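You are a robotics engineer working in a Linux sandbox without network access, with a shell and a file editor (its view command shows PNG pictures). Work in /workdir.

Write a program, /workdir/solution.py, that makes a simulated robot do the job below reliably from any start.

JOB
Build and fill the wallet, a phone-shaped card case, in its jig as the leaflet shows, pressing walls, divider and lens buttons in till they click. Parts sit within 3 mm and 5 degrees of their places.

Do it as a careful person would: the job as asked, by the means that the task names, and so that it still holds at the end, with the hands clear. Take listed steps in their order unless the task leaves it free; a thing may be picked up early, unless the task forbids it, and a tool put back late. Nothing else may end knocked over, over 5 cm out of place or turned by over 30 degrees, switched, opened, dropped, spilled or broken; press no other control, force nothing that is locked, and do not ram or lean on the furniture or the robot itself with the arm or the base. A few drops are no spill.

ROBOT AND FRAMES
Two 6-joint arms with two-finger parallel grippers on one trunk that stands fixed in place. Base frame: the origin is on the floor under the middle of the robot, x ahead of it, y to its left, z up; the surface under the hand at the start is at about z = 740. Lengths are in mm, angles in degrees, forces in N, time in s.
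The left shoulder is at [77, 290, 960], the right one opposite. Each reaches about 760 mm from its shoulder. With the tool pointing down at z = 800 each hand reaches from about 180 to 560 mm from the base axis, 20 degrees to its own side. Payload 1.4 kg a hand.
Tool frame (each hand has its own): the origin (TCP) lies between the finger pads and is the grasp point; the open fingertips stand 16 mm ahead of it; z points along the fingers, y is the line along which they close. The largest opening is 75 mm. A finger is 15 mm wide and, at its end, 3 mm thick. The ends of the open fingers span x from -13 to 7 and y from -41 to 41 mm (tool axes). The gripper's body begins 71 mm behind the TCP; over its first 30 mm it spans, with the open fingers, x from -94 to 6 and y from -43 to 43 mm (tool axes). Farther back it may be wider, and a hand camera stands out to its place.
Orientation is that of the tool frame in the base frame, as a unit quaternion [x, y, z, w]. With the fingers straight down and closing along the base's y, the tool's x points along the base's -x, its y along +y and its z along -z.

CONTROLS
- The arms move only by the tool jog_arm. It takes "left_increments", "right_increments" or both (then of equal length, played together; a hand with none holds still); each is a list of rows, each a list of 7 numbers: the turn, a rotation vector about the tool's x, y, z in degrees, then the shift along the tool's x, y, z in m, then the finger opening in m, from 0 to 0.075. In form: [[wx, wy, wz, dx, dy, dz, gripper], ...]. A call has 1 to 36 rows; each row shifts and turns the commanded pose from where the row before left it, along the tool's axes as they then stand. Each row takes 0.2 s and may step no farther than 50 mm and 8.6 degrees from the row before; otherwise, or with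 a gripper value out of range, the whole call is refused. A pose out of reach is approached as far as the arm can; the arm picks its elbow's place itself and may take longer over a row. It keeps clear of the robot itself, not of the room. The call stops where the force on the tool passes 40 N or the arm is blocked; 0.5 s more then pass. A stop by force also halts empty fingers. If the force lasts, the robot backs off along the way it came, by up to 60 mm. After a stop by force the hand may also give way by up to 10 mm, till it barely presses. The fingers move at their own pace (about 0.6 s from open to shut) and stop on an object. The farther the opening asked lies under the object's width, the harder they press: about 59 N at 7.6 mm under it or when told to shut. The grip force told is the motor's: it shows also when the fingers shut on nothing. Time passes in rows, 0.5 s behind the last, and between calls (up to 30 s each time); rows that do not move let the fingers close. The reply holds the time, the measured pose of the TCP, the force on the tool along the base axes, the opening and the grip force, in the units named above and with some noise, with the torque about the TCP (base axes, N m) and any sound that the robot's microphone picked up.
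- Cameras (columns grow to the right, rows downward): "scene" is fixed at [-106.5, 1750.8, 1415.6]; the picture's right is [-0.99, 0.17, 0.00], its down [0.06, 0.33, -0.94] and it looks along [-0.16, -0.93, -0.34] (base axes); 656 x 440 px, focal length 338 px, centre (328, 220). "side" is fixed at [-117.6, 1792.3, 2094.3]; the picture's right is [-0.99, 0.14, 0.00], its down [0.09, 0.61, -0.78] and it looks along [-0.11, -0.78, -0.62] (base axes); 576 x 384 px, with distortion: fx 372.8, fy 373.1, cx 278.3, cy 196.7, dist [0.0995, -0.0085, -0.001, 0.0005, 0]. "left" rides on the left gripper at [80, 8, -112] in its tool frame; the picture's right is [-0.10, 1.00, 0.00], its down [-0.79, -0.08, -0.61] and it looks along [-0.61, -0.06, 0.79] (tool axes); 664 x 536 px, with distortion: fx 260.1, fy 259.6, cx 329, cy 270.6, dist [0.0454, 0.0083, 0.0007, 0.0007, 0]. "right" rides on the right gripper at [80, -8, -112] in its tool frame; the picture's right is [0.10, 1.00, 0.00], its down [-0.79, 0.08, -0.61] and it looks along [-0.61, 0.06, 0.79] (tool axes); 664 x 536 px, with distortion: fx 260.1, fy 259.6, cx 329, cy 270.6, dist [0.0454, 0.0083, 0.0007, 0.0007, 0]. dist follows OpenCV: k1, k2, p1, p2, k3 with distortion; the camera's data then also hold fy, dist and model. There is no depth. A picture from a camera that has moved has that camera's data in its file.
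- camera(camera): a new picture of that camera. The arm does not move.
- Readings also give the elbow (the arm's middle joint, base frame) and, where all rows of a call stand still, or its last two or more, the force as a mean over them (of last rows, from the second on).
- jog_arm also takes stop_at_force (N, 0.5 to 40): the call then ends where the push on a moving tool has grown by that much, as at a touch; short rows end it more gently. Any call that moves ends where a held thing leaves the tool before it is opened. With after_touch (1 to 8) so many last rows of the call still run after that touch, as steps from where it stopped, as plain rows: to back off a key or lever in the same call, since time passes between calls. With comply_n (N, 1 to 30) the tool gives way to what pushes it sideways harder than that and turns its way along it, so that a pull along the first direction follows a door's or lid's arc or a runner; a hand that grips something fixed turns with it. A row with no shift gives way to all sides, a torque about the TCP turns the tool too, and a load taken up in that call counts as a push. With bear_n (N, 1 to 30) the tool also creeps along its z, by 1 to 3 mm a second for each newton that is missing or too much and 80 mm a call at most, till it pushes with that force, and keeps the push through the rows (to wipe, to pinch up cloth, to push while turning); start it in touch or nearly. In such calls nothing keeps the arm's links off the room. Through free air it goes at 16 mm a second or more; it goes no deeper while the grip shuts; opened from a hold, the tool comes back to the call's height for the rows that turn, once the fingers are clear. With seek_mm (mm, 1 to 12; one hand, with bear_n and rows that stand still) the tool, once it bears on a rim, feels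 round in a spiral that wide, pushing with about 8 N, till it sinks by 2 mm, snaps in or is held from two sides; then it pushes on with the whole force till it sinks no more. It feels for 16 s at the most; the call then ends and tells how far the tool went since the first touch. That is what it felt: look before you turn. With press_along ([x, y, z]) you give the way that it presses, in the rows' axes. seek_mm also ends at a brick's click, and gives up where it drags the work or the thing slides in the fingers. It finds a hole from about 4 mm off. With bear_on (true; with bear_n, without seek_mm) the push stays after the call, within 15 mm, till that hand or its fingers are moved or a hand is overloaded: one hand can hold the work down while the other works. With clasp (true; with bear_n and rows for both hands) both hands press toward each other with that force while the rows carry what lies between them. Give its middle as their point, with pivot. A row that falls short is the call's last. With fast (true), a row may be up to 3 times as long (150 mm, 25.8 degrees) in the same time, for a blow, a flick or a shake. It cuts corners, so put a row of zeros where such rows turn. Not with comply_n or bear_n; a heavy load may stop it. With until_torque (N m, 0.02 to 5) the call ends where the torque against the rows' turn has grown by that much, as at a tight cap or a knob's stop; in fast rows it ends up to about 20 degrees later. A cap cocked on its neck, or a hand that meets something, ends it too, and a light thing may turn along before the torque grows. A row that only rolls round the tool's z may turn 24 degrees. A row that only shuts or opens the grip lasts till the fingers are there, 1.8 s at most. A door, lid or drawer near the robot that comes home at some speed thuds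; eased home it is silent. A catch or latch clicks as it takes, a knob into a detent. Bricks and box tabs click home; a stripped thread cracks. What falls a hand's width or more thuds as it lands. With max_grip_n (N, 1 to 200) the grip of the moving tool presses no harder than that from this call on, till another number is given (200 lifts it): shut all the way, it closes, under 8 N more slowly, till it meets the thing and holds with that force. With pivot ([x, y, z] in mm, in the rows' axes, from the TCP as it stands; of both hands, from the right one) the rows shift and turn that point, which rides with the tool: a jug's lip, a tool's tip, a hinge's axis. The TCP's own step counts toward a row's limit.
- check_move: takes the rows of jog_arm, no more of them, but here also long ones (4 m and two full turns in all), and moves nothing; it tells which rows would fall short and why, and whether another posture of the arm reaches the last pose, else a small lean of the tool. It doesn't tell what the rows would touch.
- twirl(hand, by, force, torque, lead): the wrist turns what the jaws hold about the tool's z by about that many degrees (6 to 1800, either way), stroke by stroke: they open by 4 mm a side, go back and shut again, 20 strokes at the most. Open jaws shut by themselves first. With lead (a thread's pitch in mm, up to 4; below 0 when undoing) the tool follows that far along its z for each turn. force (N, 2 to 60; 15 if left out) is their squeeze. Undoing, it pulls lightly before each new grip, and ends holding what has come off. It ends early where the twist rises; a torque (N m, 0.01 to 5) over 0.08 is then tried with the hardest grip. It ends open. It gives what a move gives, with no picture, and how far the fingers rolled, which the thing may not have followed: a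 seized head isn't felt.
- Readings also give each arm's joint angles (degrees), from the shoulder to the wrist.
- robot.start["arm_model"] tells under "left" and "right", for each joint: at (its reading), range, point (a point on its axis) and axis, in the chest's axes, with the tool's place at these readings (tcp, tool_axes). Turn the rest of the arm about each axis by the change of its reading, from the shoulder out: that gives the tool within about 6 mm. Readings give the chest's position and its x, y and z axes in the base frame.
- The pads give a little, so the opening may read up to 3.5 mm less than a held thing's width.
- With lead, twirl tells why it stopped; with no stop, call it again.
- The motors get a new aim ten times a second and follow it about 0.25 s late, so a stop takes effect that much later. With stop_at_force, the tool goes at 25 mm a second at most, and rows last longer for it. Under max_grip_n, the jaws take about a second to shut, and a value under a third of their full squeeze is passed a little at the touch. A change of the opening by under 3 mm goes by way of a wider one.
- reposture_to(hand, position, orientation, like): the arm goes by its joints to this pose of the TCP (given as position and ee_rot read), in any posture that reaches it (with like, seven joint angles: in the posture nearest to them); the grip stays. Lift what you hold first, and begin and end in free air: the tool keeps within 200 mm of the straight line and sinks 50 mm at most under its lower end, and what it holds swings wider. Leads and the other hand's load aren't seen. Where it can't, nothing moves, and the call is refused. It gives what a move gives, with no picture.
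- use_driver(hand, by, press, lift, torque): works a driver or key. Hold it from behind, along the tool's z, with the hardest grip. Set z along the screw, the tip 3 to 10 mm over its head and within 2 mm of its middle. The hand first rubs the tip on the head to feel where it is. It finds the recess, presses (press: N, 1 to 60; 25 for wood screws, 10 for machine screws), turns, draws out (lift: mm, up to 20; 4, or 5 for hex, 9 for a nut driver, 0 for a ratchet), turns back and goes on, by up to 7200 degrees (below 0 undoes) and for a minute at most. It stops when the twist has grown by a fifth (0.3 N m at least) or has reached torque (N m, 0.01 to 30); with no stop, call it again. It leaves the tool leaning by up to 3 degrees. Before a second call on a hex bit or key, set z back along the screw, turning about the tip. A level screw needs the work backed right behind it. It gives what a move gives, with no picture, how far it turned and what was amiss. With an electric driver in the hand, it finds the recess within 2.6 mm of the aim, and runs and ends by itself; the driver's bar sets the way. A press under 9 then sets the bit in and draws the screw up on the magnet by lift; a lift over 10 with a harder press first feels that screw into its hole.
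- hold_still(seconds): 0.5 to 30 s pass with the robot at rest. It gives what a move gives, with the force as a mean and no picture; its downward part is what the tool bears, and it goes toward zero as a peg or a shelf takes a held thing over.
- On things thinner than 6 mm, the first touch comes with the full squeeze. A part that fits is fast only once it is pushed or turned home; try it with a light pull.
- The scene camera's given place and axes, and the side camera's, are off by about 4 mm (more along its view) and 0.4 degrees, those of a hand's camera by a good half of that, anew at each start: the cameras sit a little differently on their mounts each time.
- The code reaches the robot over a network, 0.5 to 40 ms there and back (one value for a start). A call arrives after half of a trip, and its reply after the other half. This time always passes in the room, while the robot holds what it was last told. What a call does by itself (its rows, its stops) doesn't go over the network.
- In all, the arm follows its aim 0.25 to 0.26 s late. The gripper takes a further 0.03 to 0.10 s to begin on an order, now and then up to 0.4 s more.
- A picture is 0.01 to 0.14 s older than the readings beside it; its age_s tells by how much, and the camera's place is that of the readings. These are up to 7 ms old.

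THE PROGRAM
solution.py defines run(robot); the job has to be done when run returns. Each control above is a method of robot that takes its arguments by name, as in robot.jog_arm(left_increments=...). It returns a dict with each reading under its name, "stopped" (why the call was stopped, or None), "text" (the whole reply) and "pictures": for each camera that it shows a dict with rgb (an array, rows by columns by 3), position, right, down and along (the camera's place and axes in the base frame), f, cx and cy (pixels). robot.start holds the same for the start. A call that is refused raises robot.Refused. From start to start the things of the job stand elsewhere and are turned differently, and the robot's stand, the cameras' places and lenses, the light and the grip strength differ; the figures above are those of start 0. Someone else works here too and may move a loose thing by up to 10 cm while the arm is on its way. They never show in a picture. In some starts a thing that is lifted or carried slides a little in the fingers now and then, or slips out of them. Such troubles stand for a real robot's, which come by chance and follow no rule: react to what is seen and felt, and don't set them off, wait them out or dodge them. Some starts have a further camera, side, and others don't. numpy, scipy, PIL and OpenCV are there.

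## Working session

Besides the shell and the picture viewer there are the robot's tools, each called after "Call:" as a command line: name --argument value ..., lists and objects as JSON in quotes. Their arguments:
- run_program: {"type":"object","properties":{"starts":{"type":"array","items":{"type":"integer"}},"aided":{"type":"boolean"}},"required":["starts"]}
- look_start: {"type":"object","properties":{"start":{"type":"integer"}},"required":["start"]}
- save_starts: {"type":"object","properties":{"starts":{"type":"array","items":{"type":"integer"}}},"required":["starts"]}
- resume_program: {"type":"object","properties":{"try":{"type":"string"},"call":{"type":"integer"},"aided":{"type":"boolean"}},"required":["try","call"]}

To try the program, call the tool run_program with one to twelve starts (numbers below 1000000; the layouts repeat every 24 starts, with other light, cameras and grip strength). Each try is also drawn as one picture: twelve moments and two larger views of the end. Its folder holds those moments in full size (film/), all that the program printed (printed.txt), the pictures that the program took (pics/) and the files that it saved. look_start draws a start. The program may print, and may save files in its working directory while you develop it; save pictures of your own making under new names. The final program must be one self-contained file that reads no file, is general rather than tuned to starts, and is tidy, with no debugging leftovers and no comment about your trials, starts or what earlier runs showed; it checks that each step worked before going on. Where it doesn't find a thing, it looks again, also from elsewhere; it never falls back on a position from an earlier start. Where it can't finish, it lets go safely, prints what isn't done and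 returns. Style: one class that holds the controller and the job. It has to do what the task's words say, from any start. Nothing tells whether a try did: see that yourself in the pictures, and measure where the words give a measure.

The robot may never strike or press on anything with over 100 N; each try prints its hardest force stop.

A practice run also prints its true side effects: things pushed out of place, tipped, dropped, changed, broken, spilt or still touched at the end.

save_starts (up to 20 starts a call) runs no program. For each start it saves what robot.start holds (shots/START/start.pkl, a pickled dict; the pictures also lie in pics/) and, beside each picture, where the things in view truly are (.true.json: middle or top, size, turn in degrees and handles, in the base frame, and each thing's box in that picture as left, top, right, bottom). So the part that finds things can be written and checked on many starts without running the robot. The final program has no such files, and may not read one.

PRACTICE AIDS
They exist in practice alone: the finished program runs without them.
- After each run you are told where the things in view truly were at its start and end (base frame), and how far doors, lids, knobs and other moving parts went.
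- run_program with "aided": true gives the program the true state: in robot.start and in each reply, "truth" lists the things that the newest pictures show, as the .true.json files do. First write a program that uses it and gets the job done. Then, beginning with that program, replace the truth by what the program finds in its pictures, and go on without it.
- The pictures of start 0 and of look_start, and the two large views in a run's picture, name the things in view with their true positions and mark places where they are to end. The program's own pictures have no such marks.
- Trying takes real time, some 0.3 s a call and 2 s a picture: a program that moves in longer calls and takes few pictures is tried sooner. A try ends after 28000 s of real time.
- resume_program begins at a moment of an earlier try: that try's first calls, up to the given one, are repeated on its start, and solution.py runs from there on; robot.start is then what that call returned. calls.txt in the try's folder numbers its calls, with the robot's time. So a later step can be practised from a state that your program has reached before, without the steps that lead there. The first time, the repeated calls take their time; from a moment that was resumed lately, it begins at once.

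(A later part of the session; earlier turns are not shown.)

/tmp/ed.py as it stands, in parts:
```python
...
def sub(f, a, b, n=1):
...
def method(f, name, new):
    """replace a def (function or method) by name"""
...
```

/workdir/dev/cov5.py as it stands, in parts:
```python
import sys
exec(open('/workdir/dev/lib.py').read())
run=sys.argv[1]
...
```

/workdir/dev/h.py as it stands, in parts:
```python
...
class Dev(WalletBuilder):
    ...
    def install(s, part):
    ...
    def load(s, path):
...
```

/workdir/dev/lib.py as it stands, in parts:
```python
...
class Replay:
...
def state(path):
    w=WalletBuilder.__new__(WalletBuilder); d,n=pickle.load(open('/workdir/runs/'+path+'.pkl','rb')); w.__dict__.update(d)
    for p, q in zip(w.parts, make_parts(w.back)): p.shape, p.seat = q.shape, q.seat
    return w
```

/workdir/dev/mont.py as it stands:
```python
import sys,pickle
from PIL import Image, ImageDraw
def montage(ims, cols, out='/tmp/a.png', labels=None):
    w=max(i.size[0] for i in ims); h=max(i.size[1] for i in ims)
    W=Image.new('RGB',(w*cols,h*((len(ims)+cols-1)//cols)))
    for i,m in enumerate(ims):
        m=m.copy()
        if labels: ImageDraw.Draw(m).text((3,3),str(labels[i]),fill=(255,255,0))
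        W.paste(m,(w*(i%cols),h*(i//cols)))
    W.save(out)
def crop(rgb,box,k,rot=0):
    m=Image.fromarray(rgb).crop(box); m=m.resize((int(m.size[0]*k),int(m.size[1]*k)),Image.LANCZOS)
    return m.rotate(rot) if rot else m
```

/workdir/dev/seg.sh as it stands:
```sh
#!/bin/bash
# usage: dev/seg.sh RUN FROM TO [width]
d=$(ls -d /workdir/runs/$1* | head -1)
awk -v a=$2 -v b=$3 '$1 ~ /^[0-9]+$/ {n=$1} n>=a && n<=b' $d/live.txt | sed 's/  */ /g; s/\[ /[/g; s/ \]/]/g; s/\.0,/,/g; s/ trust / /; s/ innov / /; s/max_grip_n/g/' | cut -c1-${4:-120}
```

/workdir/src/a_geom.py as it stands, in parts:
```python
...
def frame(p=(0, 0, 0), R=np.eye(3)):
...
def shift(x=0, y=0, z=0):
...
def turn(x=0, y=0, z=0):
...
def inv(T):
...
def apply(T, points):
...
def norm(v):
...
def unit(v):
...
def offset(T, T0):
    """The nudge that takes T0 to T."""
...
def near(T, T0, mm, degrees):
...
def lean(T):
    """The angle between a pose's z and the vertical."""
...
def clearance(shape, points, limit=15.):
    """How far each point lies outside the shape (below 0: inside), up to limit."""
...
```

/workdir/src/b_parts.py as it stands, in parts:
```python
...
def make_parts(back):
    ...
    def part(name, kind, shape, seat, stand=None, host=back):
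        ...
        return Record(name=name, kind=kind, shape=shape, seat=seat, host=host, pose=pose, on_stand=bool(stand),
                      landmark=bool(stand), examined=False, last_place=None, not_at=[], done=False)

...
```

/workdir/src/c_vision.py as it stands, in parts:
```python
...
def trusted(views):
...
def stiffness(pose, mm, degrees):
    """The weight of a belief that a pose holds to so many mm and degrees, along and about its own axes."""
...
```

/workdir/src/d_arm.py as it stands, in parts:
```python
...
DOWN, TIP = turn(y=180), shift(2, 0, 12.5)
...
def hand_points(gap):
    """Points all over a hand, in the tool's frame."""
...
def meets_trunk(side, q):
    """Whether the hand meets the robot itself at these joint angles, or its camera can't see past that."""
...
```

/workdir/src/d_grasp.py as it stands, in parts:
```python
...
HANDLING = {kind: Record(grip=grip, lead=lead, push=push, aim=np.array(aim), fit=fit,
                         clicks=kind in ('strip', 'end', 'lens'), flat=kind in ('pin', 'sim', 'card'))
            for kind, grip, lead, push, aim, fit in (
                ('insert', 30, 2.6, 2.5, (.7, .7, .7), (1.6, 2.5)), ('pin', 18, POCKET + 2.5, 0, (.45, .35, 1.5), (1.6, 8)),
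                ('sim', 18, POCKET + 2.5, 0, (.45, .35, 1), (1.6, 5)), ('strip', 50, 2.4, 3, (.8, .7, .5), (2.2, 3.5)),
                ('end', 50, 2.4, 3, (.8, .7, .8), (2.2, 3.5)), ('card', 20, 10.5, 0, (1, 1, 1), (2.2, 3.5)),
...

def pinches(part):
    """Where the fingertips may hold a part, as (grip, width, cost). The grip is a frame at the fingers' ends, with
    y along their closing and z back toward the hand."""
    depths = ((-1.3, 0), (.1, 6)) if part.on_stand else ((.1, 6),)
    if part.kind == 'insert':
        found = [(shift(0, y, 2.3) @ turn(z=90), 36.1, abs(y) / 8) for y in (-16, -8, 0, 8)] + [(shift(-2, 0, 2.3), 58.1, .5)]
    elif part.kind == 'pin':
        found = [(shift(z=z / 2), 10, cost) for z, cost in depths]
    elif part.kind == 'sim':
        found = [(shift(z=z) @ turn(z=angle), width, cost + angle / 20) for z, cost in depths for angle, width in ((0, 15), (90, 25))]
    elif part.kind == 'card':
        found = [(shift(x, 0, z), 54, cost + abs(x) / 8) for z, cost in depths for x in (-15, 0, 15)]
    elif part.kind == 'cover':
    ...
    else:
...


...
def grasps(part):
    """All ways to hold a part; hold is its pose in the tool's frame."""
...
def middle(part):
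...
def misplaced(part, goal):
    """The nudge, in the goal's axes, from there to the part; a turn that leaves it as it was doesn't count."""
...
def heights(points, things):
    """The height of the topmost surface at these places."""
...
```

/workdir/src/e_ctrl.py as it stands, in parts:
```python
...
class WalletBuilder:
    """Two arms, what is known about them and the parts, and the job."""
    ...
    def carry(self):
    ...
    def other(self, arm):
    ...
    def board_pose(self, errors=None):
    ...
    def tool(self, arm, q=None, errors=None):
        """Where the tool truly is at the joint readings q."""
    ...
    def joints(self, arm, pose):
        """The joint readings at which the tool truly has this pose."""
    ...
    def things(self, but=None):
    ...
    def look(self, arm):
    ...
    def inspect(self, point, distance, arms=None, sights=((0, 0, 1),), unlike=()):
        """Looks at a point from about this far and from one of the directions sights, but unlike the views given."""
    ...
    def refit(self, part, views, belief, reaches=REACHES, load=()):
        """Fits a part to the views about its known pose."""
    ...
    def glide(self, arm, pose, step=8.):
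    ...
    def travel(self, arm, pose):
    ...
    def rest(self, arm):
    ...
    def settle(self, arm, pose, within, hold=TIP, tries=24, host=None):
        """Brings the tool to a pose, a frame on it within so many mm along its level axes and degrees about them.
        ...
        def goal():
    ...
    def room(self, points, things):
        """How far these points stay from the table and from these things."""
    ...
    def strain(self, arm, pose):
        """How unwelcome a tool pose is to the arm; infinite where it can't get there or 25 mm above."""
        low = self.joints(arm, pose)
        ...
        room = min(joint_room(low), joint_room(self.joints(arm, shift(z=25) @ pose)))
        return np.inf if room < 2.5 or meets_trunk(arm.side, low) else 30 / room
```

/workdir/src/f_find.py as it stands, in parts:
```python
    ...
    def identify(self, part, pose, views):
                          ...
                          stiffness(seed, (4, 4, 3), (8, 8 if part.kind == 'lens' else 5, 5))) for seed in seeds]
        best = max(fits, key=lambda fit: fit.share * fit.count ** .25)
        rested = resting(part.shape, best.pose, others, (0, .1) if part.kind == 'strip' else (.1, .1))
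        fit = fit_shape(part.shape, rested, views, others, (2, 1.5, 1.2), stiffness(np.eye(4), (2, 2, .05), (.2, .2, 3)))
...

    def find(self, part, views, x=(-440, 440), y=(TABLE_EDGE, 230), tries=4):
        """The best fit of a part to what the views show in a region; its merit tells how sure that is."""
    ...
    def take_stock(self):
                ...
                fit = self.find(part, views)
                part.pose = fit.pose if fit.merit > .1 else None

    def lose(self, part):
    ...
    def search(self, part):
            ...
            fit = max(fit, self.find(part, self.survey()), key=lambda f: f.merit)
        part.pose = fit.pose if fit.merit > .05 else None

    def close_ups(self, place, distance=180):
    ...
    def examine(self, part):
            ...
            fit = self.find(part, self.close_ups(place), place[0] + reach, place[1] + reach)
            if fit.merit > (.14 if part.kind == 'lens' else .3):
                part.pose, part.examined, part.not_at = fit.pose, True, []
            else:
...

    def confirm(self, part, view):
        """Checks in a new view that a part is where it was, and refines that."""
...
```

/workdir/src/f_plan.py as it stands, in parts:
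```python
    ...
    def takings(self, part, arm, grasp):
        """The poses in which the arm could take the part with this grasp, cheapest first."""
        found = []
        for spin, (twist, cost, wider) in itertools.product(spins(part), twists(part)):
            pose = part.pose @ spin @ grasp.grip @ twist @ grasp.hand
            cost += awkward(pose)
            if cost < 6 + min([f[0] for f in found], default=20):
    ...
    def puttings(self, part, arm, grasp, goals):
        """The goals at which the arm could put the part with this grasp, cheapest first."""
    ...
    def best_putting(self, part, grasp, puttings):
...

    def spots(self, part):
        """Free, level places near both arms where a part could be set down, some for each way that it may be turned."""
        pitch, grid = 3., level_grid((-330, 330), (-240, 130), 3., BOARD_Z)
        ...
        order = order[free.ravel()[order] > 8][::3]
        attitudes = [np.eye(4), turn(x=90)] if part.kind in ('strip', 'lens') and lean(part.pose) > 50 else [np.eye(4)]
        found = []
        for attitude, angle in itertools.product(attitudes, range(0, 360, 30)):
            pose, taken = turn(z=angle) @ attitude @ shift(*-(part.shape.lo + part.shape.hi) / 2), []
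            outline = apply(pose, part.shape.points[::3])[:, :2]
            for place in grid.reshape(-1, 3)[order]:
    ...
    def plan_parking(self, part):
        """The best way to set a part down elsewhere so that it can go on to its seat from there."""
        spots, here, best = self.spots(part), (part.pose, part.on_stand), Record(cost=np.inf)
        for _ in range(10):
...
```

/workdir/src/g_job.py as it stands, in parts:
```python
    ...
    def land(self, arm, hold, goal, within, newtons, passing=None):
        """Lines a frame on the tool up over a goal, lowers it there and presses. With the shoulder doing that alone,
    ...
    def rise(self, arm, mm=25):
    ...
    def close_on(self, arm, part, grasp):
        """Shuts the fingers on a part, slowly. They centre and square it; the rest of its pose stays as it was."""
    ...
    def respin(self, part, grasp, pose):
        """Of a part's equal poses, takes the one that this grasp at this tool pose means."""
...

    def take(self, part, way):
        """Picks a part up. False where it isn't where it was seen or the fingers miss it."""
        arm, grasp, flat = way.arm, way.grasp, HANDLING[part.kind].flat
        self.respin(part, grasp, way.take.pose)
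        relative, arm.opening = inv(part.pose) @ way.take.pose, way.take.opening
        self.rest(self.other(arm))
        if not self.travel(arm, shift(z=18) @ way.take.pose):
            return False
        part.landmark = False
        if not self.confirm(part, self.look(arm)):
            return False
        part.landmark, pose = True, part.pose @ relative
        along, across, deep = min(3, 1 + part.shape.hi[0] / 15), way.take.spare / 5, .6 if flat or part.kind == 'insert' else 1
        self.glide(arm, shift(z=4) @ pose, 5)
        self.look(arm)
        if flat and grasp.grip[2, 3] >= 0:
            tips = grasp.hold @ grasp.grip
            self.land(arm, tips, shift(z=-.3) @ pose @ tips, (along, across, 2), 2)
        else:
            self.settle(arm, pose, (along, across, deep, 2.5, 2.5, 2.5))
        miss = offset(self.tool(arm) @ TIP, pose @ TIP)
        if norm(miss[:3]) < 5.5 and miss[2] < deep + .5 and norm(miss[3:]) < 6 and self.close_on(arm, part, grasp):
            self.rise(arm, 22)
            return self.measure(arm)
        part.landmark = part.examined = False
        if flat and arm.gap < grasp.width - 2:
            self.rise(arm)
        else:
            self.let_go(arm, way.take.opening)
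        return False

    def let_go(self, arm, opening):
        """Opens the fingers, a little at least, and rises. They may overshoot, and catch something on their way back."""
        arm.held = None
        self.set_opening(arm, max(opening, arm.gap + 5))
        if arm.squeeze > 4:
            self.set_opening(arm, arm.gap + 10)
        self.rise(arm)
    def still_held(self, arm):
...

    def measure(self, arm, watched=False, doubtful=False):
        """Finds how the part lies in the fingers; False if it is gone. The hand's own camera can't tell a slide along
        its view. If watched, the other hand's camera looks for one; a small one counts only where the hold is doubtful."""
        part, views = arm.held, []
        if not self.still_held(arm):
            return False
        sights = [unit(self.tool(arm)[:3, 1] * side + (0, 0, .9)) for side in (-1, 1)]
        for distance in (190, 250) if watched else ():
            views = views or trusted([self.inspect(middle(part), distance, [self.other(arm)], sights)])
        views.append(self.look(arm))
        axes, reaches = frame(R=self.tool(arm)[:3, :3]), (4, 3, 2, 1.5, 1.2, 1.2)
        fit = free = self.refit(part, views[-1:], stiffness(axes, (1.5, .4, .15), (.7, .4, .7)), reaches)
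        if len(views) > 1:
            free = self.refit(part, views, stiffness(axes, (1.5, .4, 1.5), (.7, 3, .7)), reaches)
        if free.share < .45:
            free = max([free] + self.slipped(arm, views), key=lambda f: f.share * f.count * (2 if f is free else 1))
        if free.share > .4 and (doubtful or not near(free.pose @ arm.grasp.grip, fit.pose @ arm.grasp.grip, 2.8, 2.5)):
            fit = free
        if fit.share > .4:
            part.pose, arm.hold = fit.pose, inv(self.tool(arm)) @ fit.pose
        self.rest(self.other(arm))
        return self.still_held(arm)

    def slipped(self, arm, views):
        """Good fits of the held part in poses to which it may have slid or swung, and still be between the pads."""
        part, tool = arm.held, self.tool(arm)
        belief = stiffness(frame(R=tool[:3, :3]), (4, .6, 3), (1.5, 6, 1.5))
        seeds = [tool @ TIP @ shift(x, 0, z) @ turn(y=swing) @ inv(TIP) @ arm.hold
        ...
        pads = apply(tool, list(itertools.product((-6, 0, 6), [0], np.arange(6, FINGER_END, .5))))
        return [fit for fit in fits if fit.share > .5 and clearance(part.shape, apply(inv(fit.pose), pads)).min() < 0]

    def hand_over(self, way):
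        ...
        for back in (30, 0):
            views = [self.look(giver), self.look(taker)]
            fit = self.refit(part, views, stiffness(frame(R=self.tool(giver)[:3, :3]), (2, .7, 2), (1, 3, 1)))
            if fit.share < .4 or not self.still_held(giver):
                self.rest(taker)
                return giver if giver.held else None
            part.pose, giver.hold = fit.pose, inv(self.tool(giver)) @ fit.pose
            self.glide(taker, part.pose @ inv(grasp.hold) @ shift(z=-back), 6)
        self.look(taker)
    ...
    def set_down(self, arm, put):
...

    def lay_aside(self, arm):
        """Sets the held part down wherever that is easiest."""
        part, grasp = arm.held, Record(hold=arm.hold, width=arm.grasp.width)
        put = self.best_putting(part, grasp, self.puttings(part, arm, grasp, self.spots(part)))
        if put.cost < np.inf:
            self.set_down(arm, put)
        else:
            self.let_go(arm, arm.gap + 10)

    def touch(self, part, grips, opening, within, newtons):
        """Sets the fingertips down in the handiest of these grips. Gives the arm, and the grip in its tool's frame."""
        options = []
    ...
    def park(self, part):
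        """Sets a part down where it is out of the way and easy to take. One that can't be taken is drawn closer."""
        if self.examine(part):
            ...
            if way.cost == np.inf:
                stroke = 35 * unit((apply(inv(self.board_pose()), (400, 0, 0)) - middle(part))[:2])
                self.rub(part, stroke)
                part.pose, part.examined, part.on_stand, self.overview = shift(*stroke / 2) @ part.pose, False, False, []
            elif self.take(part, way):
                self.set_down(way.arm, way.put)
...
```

View /tmp/a.png

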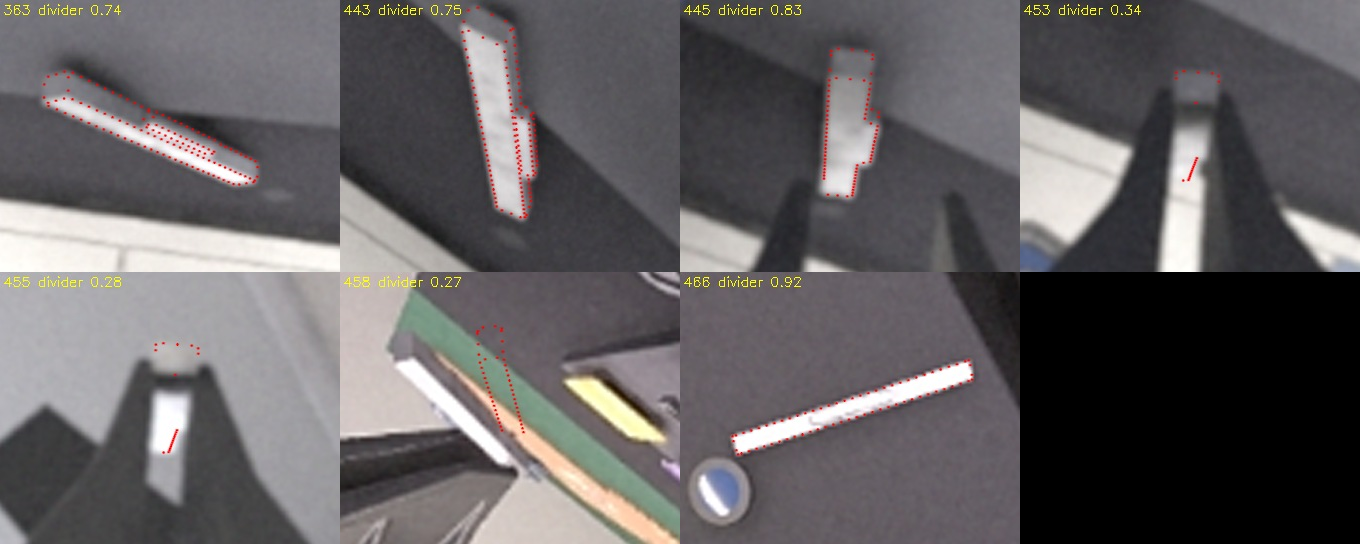

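```bash
cd /workdir; grep -h "TAKE.*insert" runs/038*/live.txt | cut -c1-110; dev/seg.sh 038_start2 63 80 100 | grep -v refit;  python3 dev/rocks.py 038_start2 left 64-76; python3 dev/tr.py 038_start2 insert 60-95 | cut -c1-500; dev/seg.sh 038_start4 41 56 100 | grep -v refit; python3 dev/tr.py 038_start4 insert 40-70 | cut -c1-500
```

```text
>> TAKE 60 insert right cost 25.9 open 71 62 grip [-2.   0.   2.3] tilt 23 
>> TAKE 93 insert right cost 22.0 open 71 67 grip [-2.   0.   2.3] tilt 30 
>> TAKE 122 insert right cost 12.9 open 71 62 grip [-2.   0.   2.3] tilt 0 
>> TAKE 161 insert right cost 15.3 open 49 40 grip [0.  0.  2.3] tilt 15 
>> TAKE 37 insert right cost 33.6 open 71 67 grip [-2.   0.   2.3] tilt 30 
>> TAKE 68 insert right cost 26.9 open 71 67 grip [-2.   0.   2.3] tilt 38 
>> TAKE 97 insert right cost 15.4 open 46 40 grip [0.  0.  2.3] tilt 15 
63 look r 0.89 [-1.02 -0.87 6.13 0.79 0.78 0.29]
64 jog r 7 tip [-1.63 86.47 770.6] F [-6.4 -2.6 1.3] gap 71.2 0.2 
65 look r 0.86 [2.35 -4.96 -4.29 -0.78 -0.24 0.02]
66 jog r 5 tip [-0.28 84.3 763.71] F [-0.1 0.7 0.5] gap 71.2 0.1 
67 jog r 5 tip [0.56 81.74 758.83] F [5.1 2.3 0.2] gap 71.2 0.1 
68 jog r 5 tip [-0. 81.81 766.24] F [-4.6 -1.9 0.5] gap 71.2 0.1 
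69 jog r 5 tip [1.71 79.18 755.4] F [4.5 1.9 -1.8] gap 71.2 0.0 
70 jog r 5 tip [-1.98 86.81 773.32] F [2.9 2.1 -0.2] gap 71.2 0.1 
71 jog r 5 tip [-0.22 83.38 765.73] F [-4.4 -1.9 1.2] gap 71.2 0.1 
72 jog r 5 tip [-0.41 85.62 767.28] F [3.1 1.9 -2.1] gap 71.2 0.0 
73 jog r 5 tip [0. 83.35 763.57] F [-2.9 -1.1 -0.1] gap 71.2 0.1 
74 jog r 5 tip [-0.06 84.22 768.12] F [-3.2 -0.8 -1.2] gap 71.2 0.0 
75 jog r 5 tip [0.39 81.74 763.59] F [-5.5 -2.4 0.2] gap 71.2 0.1 
76 look r 0.86 [1.39 -1.13 -1.35 -0.26 -0.12 -0.08]
77 jog r 5 tip [1.38 82.16 762.16] F [-2.8 -1.1 1.1] gap 71.2 0.1 
78 jog r 5 tip [1.51 82.06 764.72] F [-1.3 -0.5 -0.8] gap 71.2 0.0 
79 jog r 5 tip [0.56 81.66 760.12] F [3.4 0.9 -1.1] gap 71.2 0.1 
80 jog r 5 tip [-0.61 83.53 765.05] F [-0.2 0.4 -1.7] gap 71.2 0.0 
60:(0 84 759 y0 t0)
41 look r 0.90 [0.53 -0.87 -0.57 -0.1 -0.08 0.12]
42 jog r 5 tip [1.43 84.66 763.76] F [0.8 -0.3 0.] gap 70.7 0.1 stops so far: 1
43 jog r 5 tip [1.68 84.28 765.14] F [3.4 1.4 -0.4] gap 70.7 0.0 stops so far: 1
44 jog r 5 tip [1.73 83.42 764.17] F [1.5 0.6 -1.8] gap 70.7 0.1 stops so far: 1
45 jog r 5 tip [0.24 84.34 765.75] F [-0.9 -0.6 0.] gap 70.7 0.1 stops so far: 1
46 jog r 5 tip [1.66 84.08 766.05] F [1.7 0.9 -0.7] gap 70.7 0.0 stops so far: 1
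47 jog r 5 tip [0.74 85.46 766.49] F [5.4 3.5 -0.6] gap 70.7 0.1 stops so far: 1
48 jog r 5 tip [1.05 84.78 765.3] F [-4.7 -1.8 0.1] gap 70.7 0.1 stops so far: 1
49 jog r 5 tip [1.05 85.43 766.94] F [1.6 1.3 -0.8] gap 70.7 0.1 stops so far: 1
50 jog r 5 tip [-0.3 84.61 767.93] F [3.4 1. 0.1] gap 70.7 0.1 stops so far: 1
51 jog r 5 tip [0.07 83.63 762.76] F [-6.3 -2.7 0.4] gap 70.7 0.1 stops so far: 1
52 jog r 5 tip [0.96 86.18 767.7] F [-4.9 -1.5 -0.8] gap 70.7 0.1 stops so far: 1
53 jog r 5 tip [0.76 84.5 766.6] F [-1. 0. -1.1] gap 70.7 0.1 stops so far: 1
54 jog r 5 tip [-0.55 84.79 768.4] F [0.6 0.3 -0.3] gap 70.7 0.0 stops so far: 1
55 jog r 5 tip [-0.02 84.86 767.4] F [-6.1 -3.2 0.3] gap 70.7 0.0 stops so far: 1
56 jog r 5 tip [-1.46 84.88 767.85] F [-5.4 -1.8 0.5] gap 70.7 0.1 stops so far: 1
40:(0 84 759 y0 t0)
```

```bash
cd /workdir; python3 dev/rocks.py 038_start2 right 62-80;  python3 dev/rocks.py 038_start4 right 40-54; cat > /tmp/t.py <<'EOF'
exec(open('/workdir/dev/lib.py').read())
w=state('038_start4/k0'); p=w.parts[0]
for arm in w.arms:
    for g in grasps(p):
        t=w.takings(p,arm,g)
        if t and t[0][0]<14: print(arm.name,g.grip[:3,3],g.width,'%.0f'%lean(g.hand@DOWN),'%.1f'%t[0][0],w.joints(arm,t[0][1]).round(),'put',[round(x[0],1) for x in w.puttings(p,arm,g,[p.seat])])
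EOF
python3 /tmp/t.py | head -30
```

```text
62 3 aim [ 21.71  71.67 -58.9  -37.95  -7.73 -20.92] q-aim [ 0.12  1.23 -2.08  0.77  0.24  0.31] sw 
64 7 aim [ 21.72  77.31 -62.6  -37.58  -8.68 -21.09] q-aim [ 0.1   0.04 -1.85  0.92  0.48  0.09] sw 
66 5 aim [ 22.12  79.83 -67.92 -35.17  -8.75 -21.08] q-aim [-0.04 -0.62  0.37 -0.43  0.24  0.08] sw 
67 5 aim [ 22.06  79.05 -67.52 -35.28  -8.5  -20.9 ] q-aim [ 0.02  0.13  1.13 -0.78 -0.2  -0.09] sw 
68 5 aim [ 21.98  79.15 -67.66 -35.17  -8.42 -20.87] q-aim [ 0.08  0.25 -0.83  0.9   0.01  0.08] sw 
69 5 aim [ 21.98  79.29 -67.91 -35.06  -8.43 -20.88] q-aim [ 0.01  1.1  -0.31  0.45  0.02 -0.02] sw 
70 5 aim [ 21.97  78.01 -67.31 -35.29  -8.43 -20.88] q-aim [ 0.07  0.66 -0.89  0.12  0.04 -0.02] sw 
71 5 aim [ 21.97  78.57 -66.29 -36.04  -8.45 -20.88] q-aim [ 0.03 -0.29  0.28 -0.06  0.05 -0.12] sw 
72 5 aim [ 21.98  78.18 -65.52 -36.5   -8.46 -20.86] q-aim [-0.07 -0.08 -0.36 -0.07  0.16 -0.14] sw 
73 5 aim [ 22.19  79.74 -67.71 -35.07  -8.68 -20.63] q-aim [-0.06 -0.14 -0.68  0.2   0.08 -0.07] sw 
74 5 aim [ 22.19  78.03 -67.12 -35.4   -8.68 -21.02] q-aim [-0.08  0.55  0.11 -0.11  0.08  0.32] sw 
75 5 aim [ 22.05  78.49 -65.99 -36.18  -8.5  -20.91] q-aim [ 0.01 -0.68  1.36 -0.47 -0.01  0.11] sw 
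77 5 aim [ 22.05  80.62 -69.54 -34.27  -8.5  -20.91] q-aim [-0.05 -0.22 -0.46  0.35  0.1   0.11] sw 
78 5 aim [ 22.05  78.88 -69.   -34.5   -8.49 -20.91] q-aim [-0.06  0.82  0.11  0.21  0.09  0.12] sw 
79 5 aim [ 22.08  79.56 -68.5  -35.    -8.44 -20.94] q-aim [ 0.02 -0.33  1.5  -0.73 -0.06 -0.07] sw 
80 5 aim [ 22.07  79.24 -67.9  -35.31  -8.42 -20.91] q-aim [ 0.06 -0.13  0.11 -0.08  0.03  0.11] sw 
40 4 aim [ 22.24  72.36 -50.26 -46.59 -10.85 -19.6 ] q-aim [-0.33  0.03 -1.36  1.16 -0.05  0.1 ] sw 
42 5 aim [ 22.13  72.38 -50.85 -46.23 -11.03 -19.41] q-aim [-0.21  0.52 -0.83  0.45 -0.16 -0.09] sw 
43 5 aim [ 22.25  71.1  -49.77 -46.7  -10.81 -19.41] q-aim [-0.29  1.59 -1.75  0.99 -0.28 -0.1 ] sw 
44 5 aim [ 22.32  71.01 -49.63 -46.84 -10.8  -19.41] q-aim [-0.33  1.29 -0.85  0.47 -0.3  -0.09] sw 
45 5 aim [ 22.2   72.06 -50.22 -46.68 -10.99 -19.39] q-aim [-0.18  0.64 -1.48  1.08 -0.1   0.08] sw 
46 5 aim [ 22.19  70.86 -49.5  -46.9  -11.   -19.6 ] q-aim [-0.35  1.55 -1.64  1.05  0.11  0.29] sw 
47 5 aim [ 22.18  72.05 -50.3  -46.66 -11.05 -19.41] q-aim [-0.27  0.31 -0.79  0.42  0.05  0.2 ] sw 
48 5 aim [ 22.2   72.04 -50.29 -46.6  -11.05 -19.44] q-aim [-0.27  0.57 -1.11  0.7  -0.04  0.14] sw 
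49 5 aim [ 22.22  72.25 -50.73 -46.25 -11.06 -19.47] q-aim [-0.3   0.51 -1.34  0.86 -0.13 -0.03] sw 
50 5 aim [ 22.43  70.73 -49.19 -47.22 -10.8  -19.47] q-aim [-0.37  1.63 -2.2   1.45 -0.09 -0.03] sw 
51 5 aim [ 22.31  71.88 -50.01 -46.93 -11.02 -19.44] q-aim [-0.25  0.58 -0.5   0.34 -0.09  0.04] sw 
52 5 aim [ 22.26  71.99 -50.39 -46.59 -11.05 -19.44] q-aim [-0.37  0.73 -1.7   1.1  -0.05  0.05] sw 
53 5 aim [ 22.43  70.59 -49.13 -47.33 -11.04 -19.44] q-aim [-0.41  1.15 -0.58  0.3  -0.05 -0.06] sw 
54 5 aim [ 22.34  71.22 -48.69 -47.89 -11.03 -19.42] q-aim [-0.26  0.75 -2.    1.61 -0.08  0.22] sw 
right [-2.   0.   2.3] 58.1 30 6.8 [ 22.  71. -47. -47. -11. -19.] put []
right [-2.   0.   2.3] 58.1 38 6.1 [ 23.  63. -28. -66. -14. -18.] put []
right [-2.   0.   2.3] 58.1 45 7.0 [ 24.  58. -15. -81. -17. -17.] put []
```

```bash
cd /workdir; cp -r src /tmp/src_038; cat > dev/grab.py <<'EOF'
"""usage: grab.py RUN k method upto : replays install(part k) and saves (state, args) at each call of a method"""
import sys,copy
exec(open('/workdir/dev/lib.py').read())
run,k,names,upto=sys.argv[1],int(sys.argv[2]),sys.argv[3].split(','),int(sys.argv[4])
d,n=pickle.load(open('/workdir/runs/%s/k%d.pkl'%(run,k),'rb'))
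R=Replay(run); R.i=n; R.stop=upto
w=WalletBuilder.__new__(WalletBuilder); w.__dict__.update(d); w.robot=R
def wrap(name):
    f=getattr(WalletBuilder,name)
    def g(s,*a,**kw):
        st={k:v for k,v in s.__dict__.items() if k not in('robot','reply','overview','last_views')}
        pickle.dump((st,a,kw),open('/tmp/g_%s_%s_%d.pkl'%(run,name,R.i),'wb')); print(name,R.i,end='; ',flush=True)
        return f(s,*a,**kw)
    setattr(WalletBuilder,name,g)
for name in names: wrap(name)
try: w.install(w.parts[k])
except (StopIteration,AssertionError) as e: print('end',R.i,e)
EOF
cat >> dev/lib.py <<'EOF'
def grabbed(run,name,n):
    st,a,kw=pickle.load(open('/tmp/g_%s_%s_%d.pkl'%(run,name,n),'rb')); w=WalletBuilder.__new__(WalletBuilder); w.__dict__.update(st); w.overview=[]
    return w,a,kw
EOF
time timeout 550 python3 dev/grab.py 038_start2 4 find,refit,lay_aside 470 2>&1 | tail -3
```

```text
find 363; find 367; find 385; find 390; find 394; refit 397; refit 406; refit 408; refit 418; find 422; find 439; find 443; refit 445; refit 453; refit 455; refit 458; lay_aside 459; find 466; refit 469; end 470 
real	0m57.867s
user	1m3.204s
sys	0m0.652s
```

```bash
cd /workdir; python3 - <<'EOF'
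exec(open('/workdir/dev/ed.py').read())
G='src/g_job.py'
sub('src/e_ctrl.py','''        """How unwelcome a tool pose is to the arm; infinite where it can't get there or 25 mm above."""''','''        """How unwelcome a tool pose is to the arm, which is unsteady when stretched; infinite where it can't get there
        or 25 mm above."""''')
sub('src/e_ctrl.py',"meets_trunk(arm.side, low) else 30 / room","meets_trunk(arm.side, low) else 30 / room + max(0, -30 - low[2]) / 4")
D='src/d_grasp.py'
sub(D,"""    depths = ((-1.3, 0), (.1, 6)) if part.on_stand else ((.1, 6),)
""","")
sub(D,"[(shift(0, y, 2.3) @ turn(z=90), 36.1, abs(y) / 8) for y in (-16, -8, 0, 8)] + [(shift(-2, 0, 2.3), 58.1, .5)]","[(shift(0, y, 2.8) @ turn(z=90), 36.1, abs(y) / 8) for y in (-16, -8, 0, 8)] + [(shift(-2, 0, 2.8), 58.1, .5)]")
sub(D,"[(shift(z=z / 2), 10, cost) for z, cost in depths]","[(shift(z=.1), 10, 0)]")
sub(D,"[(shift(z=z) @ turn(z=angle), width, cost + angle / 20) for z, cost in depths for angle, width in ((0, 15), (90, 25))]","[(shift(z=.1), 15, 0), (shift(z=.1) @ turn(z=90), 25, 4.5)]")
sub(D,"[(shift(x, 0, z), 54, cost + abs(x) / 8) for z, cost in depths for x in (-15, 0, 15)]","[(shift(x, 0, .1), 54, abs(x) / 8) for x in (-15, 0, 15)]")
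method(G,'take','''
    def take(self, part, way):
        """Picks a part up. False where it isn't where it was seen or the fingers miss it. A flat part is gripped from
        below its rim if it lies high enough for that; else the fingertips are set down beside it."""
        arm, grasp, flat = way.arm, way.grasp, HANDLING[part.kind].flat
        self.respin(part, grasp, way.take.pose)
        relative, arm.opening = inv(part.pose) @ way.take.pose, way.take.opening
        self.rest(self.other(arm))
        if not self.travel(arm, shift(z=18) @ way.take.pose):
            return False
        part.landmark = False
        if not self.confirm(part, self.look(arm)):
            return False
        part.landmark, pose = True, part.pose @ relative
        along, across, hand = min(3, 1 + part.shape.hi[0] / 15), way.take.spare / 5, apply(pose, hand_points(arm.opening))
        self.glide(arm, shift(z=4) @ pose, 5)
        self.look(arm)
        if not flat:
            self.settle(arm, pose, (along, across, 1, 2.5, 2.5, 2.5))
        elif (hand[:, 2] - heights(hand, self.things(part))).min() > 3:
            pose = shift(z=-1.3 if part.kind == 'pin' else -2) @ pose
            self.settle(arm, pose, (along, across, .6, 60 / arm.opening, 2.5, 2.5))
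        else:
            tips = grasp.hold @ grasp.grip
            self.land(arm, tips, shift(z=-.3) @ pose @ tips, (along, across, 2), 2)
        miss = offset(self.tool(arm) @ TIP, pose @ TIP)
        placed = norm(miss[:3]) < 5.5 and abs(miss[:3] @ pose[:3, 1]) < 3.5 and miss[2] < 1.5 - .4 * flat and norm(miss[3:]) < 6
        if placed and self.close_on(arm, part, grasp):
            self.rise(arm, 22)
            return self.measure(arm)
        part.landmark = part.examined = False
        if flat and arm.gap < grasp.width - 2:
            self.rise(arm)
        else:
            self.let_go(arm, way.take.opening)
        return False
''')
method(G,'measure','''
    def measure(self, arm, watched=False, doubtful=False):
        """Finds how the part lies in the fingers; False if it is gone. If watched, the other hand's camera helps."""
        if not self.still_held(arm):
            return False
        views, sights = [], [unit(self.tool(arm)[:3, 1] * side + (0, 0, .9)) for side in (-1, 1)]
        for distance in (190, 250) if watched else ():
            views = views or trusted([self.inspect(middle(arm.held), distance, [self.other(arm)], sights)])
        self.fit_hold(arm, views + [self.look(arm)], doubtful)
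        self.rest(self.other(arm))
        return self.still_held(arm)

    def fit_hold(self, arm, views, doubtful):
        """Fits the held part to the views, of which the last is the hand's own. That one can't tell a slide along its
        line of sight. A second one can; but a small slide counts only where the hold is doubtful."""
        part, axes = arm.held, frame(R=self.tool(arm)[:3, :3])
        fit = self.refit(part, views[-1:], stiffness(axes, (1.5, .4, .15), (.7, .4, .7)), (4, 3, 2, 1.5, 1.2, 1.2))
        if len(views) > 1:
            free = self.refit(part, views, stiffness(axes, (1.8, .5, 1.8), (.8, 3, .8)))
            if free.share < .45:
                free = max([free] + self.slipped(arm, views), key=lambda f: f.share * f.count * (2 if f is free else 1))
            if doubtful or free.share > .4 and not near(free.pose @ arm.grasp.grip, fit.pose @ arm.grasp.grip, 2.8, 2.5):
                fit = free
        if fit.share > .4:
            part.pose, arm.hold = fit.pose, inv(self.tool(arm)) @ fit.pose
        return fit.share > .4
''')
sub(G,"return [fit for fit in fits if fit.share > .5 and clearance(","return [fit for fit in fits if fit.share > .5 and fit.count > 12\n                and clearance(")
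sub(G,"""            views = [self.look(giver), self.look(taker)]
            fit = self.refit(part, views, stiffness(frame(R=self.tool(giver)[:3, :3]), (2, .7, 2), (1, 3, 1)))
            if fit.share < .4 or not self.still_held(giver):
                self.rest(taker)
                return giver if giver.held else None
            part.pose, giver.hold = fit.pose, inv(self.tool(giver)) @ fit.pose
""","""            if not (self.fit_hold(giver, [self.look(taker), self.look(giver)], True) and self.still_held(giver)):
                self.glide(taker, self.tool(taker) @ shift(z=-40))
                self.rest(taker)
                return giver if giver.held else None
""")
method(G,'lay_aside','''
    def lay_aside(self, arm):
        """Sets the held part down wherever that is easiest; if it can't be laid level, as it hangs from a level hand."""
        part, grasp = arm.held, Record(hold=arm.hold, grip=arm.grasp.grip, width=arm.grasp.width)
        level = [turn(z=angle) @ DOWN @ arm.hold for angle in range(0, 360, 30)]
        for attitudes in (lying(part), level):
            put = self.best_putting(part, grasp, self.puttings(part, arm, grasp, self.spots(part, attitudes)))
            if put.cost < np.inf:
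                return self.set_down(arm, put)
        self.let_go(arm, arm.gap + 10)
''')
sub(G,"""                stroke = 35 * unit((apply(inv(self.board_pose()), (400, 0, 0)) - middle(part))[:2])
""","""                stroke = 35 * unit((apply(inv(self.board_pose()), (400, 0, 0)) - middle(part))[:2])
                if lean(part.pose) > 135:
                    stroke = 12 * part.pose[:2, 1] * np.sign(stroke @ part.pose[:2, 1])
""")
sub(G,"One that can't be taken is drawn closer.\"\"\"","One that can't be taken is drawn closer,\n        or toppled if it stands on its head.\"\"\"")
P='src/f_plan.py'
sub(P,'''    def spots(self, part):
        """Free, level places near both arms where a part could be set down, some for each way that it may be turned."""''','''    def spots(self, part, attitudes):
        """Free, level places near both arms where a part could be set down, some for each of these attitudes."""''')
sub(P,"""        attitudes = [np.eye(4), turn(x=90)] if part.kind in ('strip', 'lens') and lean(part.pose) > 50 else [np.eye(4)]
        found = []
        for attitude, angle in itertools.product(attitudes, range(0, 360, 30)):
            pose, taken = turn(z=angle) @ attitude @ shift(*-(part.shape.lo + part.shape.hi) / 2), []
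""","""        found = []
        for attitude in attitudes:
            pose, taken = frame(R=attitude[:3, :3]) @ shift(*-(part.shape.lo + part.shape.hi) / 2), []
""")
sub(P,"self.spots(part), (part.pose","self.spots(part, lying(part)), (part.pose")
sub(D,"def pinches(part):",'''def lying(part):
    """The attitudes in which a part may be set down."""
    rolls = (0, 90) if part.kind == 'strip' or part.kind == 'lens' and lean(part.pose) > 50 else (0,)
    return [turn(z=angle) @ turn(x=roll) for roll in rolls for angle in range(0, 360, 30)]


def pinches(part):''')
F='src/f_find.py'
sub(F,"""        best = max(fits, key=lambda fit: fit.share * fit.count ** .25)
""","""        sunk = np.array([-self.room(apply(fit.pose, part.shape.points), others) for fit in fits])
        likely = np.exp(-(np.maximum(sunk - .8, 0) / 3) ** 2) * [.9 if lean(fit.pose) > 135 else 1 for fit in fits]
        best = fits[(likely * [fit.share * fit.count ** .25 for fit in fits]).argmax()]
""")
sub(F,"""                part.pose = fit.pose if fit.merit > .1 else None
""","""                part.pose, part.merit = fit.pose if fit.merit > .1 else None, fit.merit
""")
sub(F,"""        part.pose = fit.pose if fit.merit > .05 else None
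""","""        part.pose, part.merit = fit.pose if fit.merit > .05 else None, fit.merit
""")
sub(F,"""            if fit.merit > (.14 if part.kind == 'lens' else .3):
""","""            agrees = fit.merit > 0 and fit.share > .6 and norm(misplaced(part, fit.pose)[:3]) < 5
            merit, part.merit = max(fit.merit, agrees * part.merit * .8), 0
            if merit > (.14 if part.kind == 'lens' else .3):
""")
sub('src/b_parts.py',"examined=False, last_place","examined=False, merit=0, last_place")
sub('dev/lib.py',"p.shape, p.seat = q.shape, q.seat","p.shape, p.seat, p.merit = q.shape, q.seat, getattr(p,'merit',0)")
EOF
cat > /tmp/t.py <<'EOF'
exec(open('/workdir/dev/lib.py').read())
r='038_start2'
w,a,kw=grabbed(r,'find',466); f=w.find(*a,**kw); print('466',f.score,f.share,lean(f.pose),apply(f.pose,(0,0,1.8)))
w,a,kw=grabbed(r,'find',363); f=w.find(*a,**kw); print('363',f.score,f.share,lean(f.pose),misplaced(a[0],f.pose))
w,a,kw=grabbed(r,'find',390); f=w.find(*a,**kw); print('390',f.score,f.share,lean(f.pose),misplaced(a[0],f.pose))
w0,a0,_=grabbed(r,'refit',455); hold=w0.arms[1].hold
w,a,kw=grabbed(r,'refit',458); arm=w.arms[1]; bad=arm.hold
for h in (hold,bad):
    arm.hold=h; w.carry(); print(w.fit_hold(arm,a[1][::-1],True),offset(arm.hold@arm.grasp.grip,hold@arm.grasp.grip))
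w,a,kw=grabbed(r,'lay_aside',459); arm=w.arms[1]
w.set_down=lambda arm,put: print('put',put.cost,lean(put.goal),put.goal[:3,3]); w.lay_aside(arm)
lying=lambda p: []; w.lay_aside(arm)
EOF
time python3 /tmp/t.py
```

```text
466 0.6215844750404358 0.9183883526272472 14.178211094196437 [-108.17 -192.85  742.27]
363 0.14491665363311768 0.7446293950896048 95.59449440566809 [ 0.46  0.24 -0.22  4.24  0.   -0.43]
390 0.8450571894645691 0.6421885093802141 94.16850613526859 [-39.47  -2.83   4.14 -93.6    0.45  -0.5 ]
True [-0.02 -0.09  0.04 -0.35 -1.05 -0.76]
True [-0.85 -0.23  0.39  0.23 -0.23 -1.03]
put 1.5647217600473422 89.95378405689341 [ -72.9  -163.44  768.69]
put 1.5647217600473422 89.95378405689341 [ -72.9  -163.44  768.69]
real	0m8.007s
user	0m8.778s
sys	0m0.248s
```

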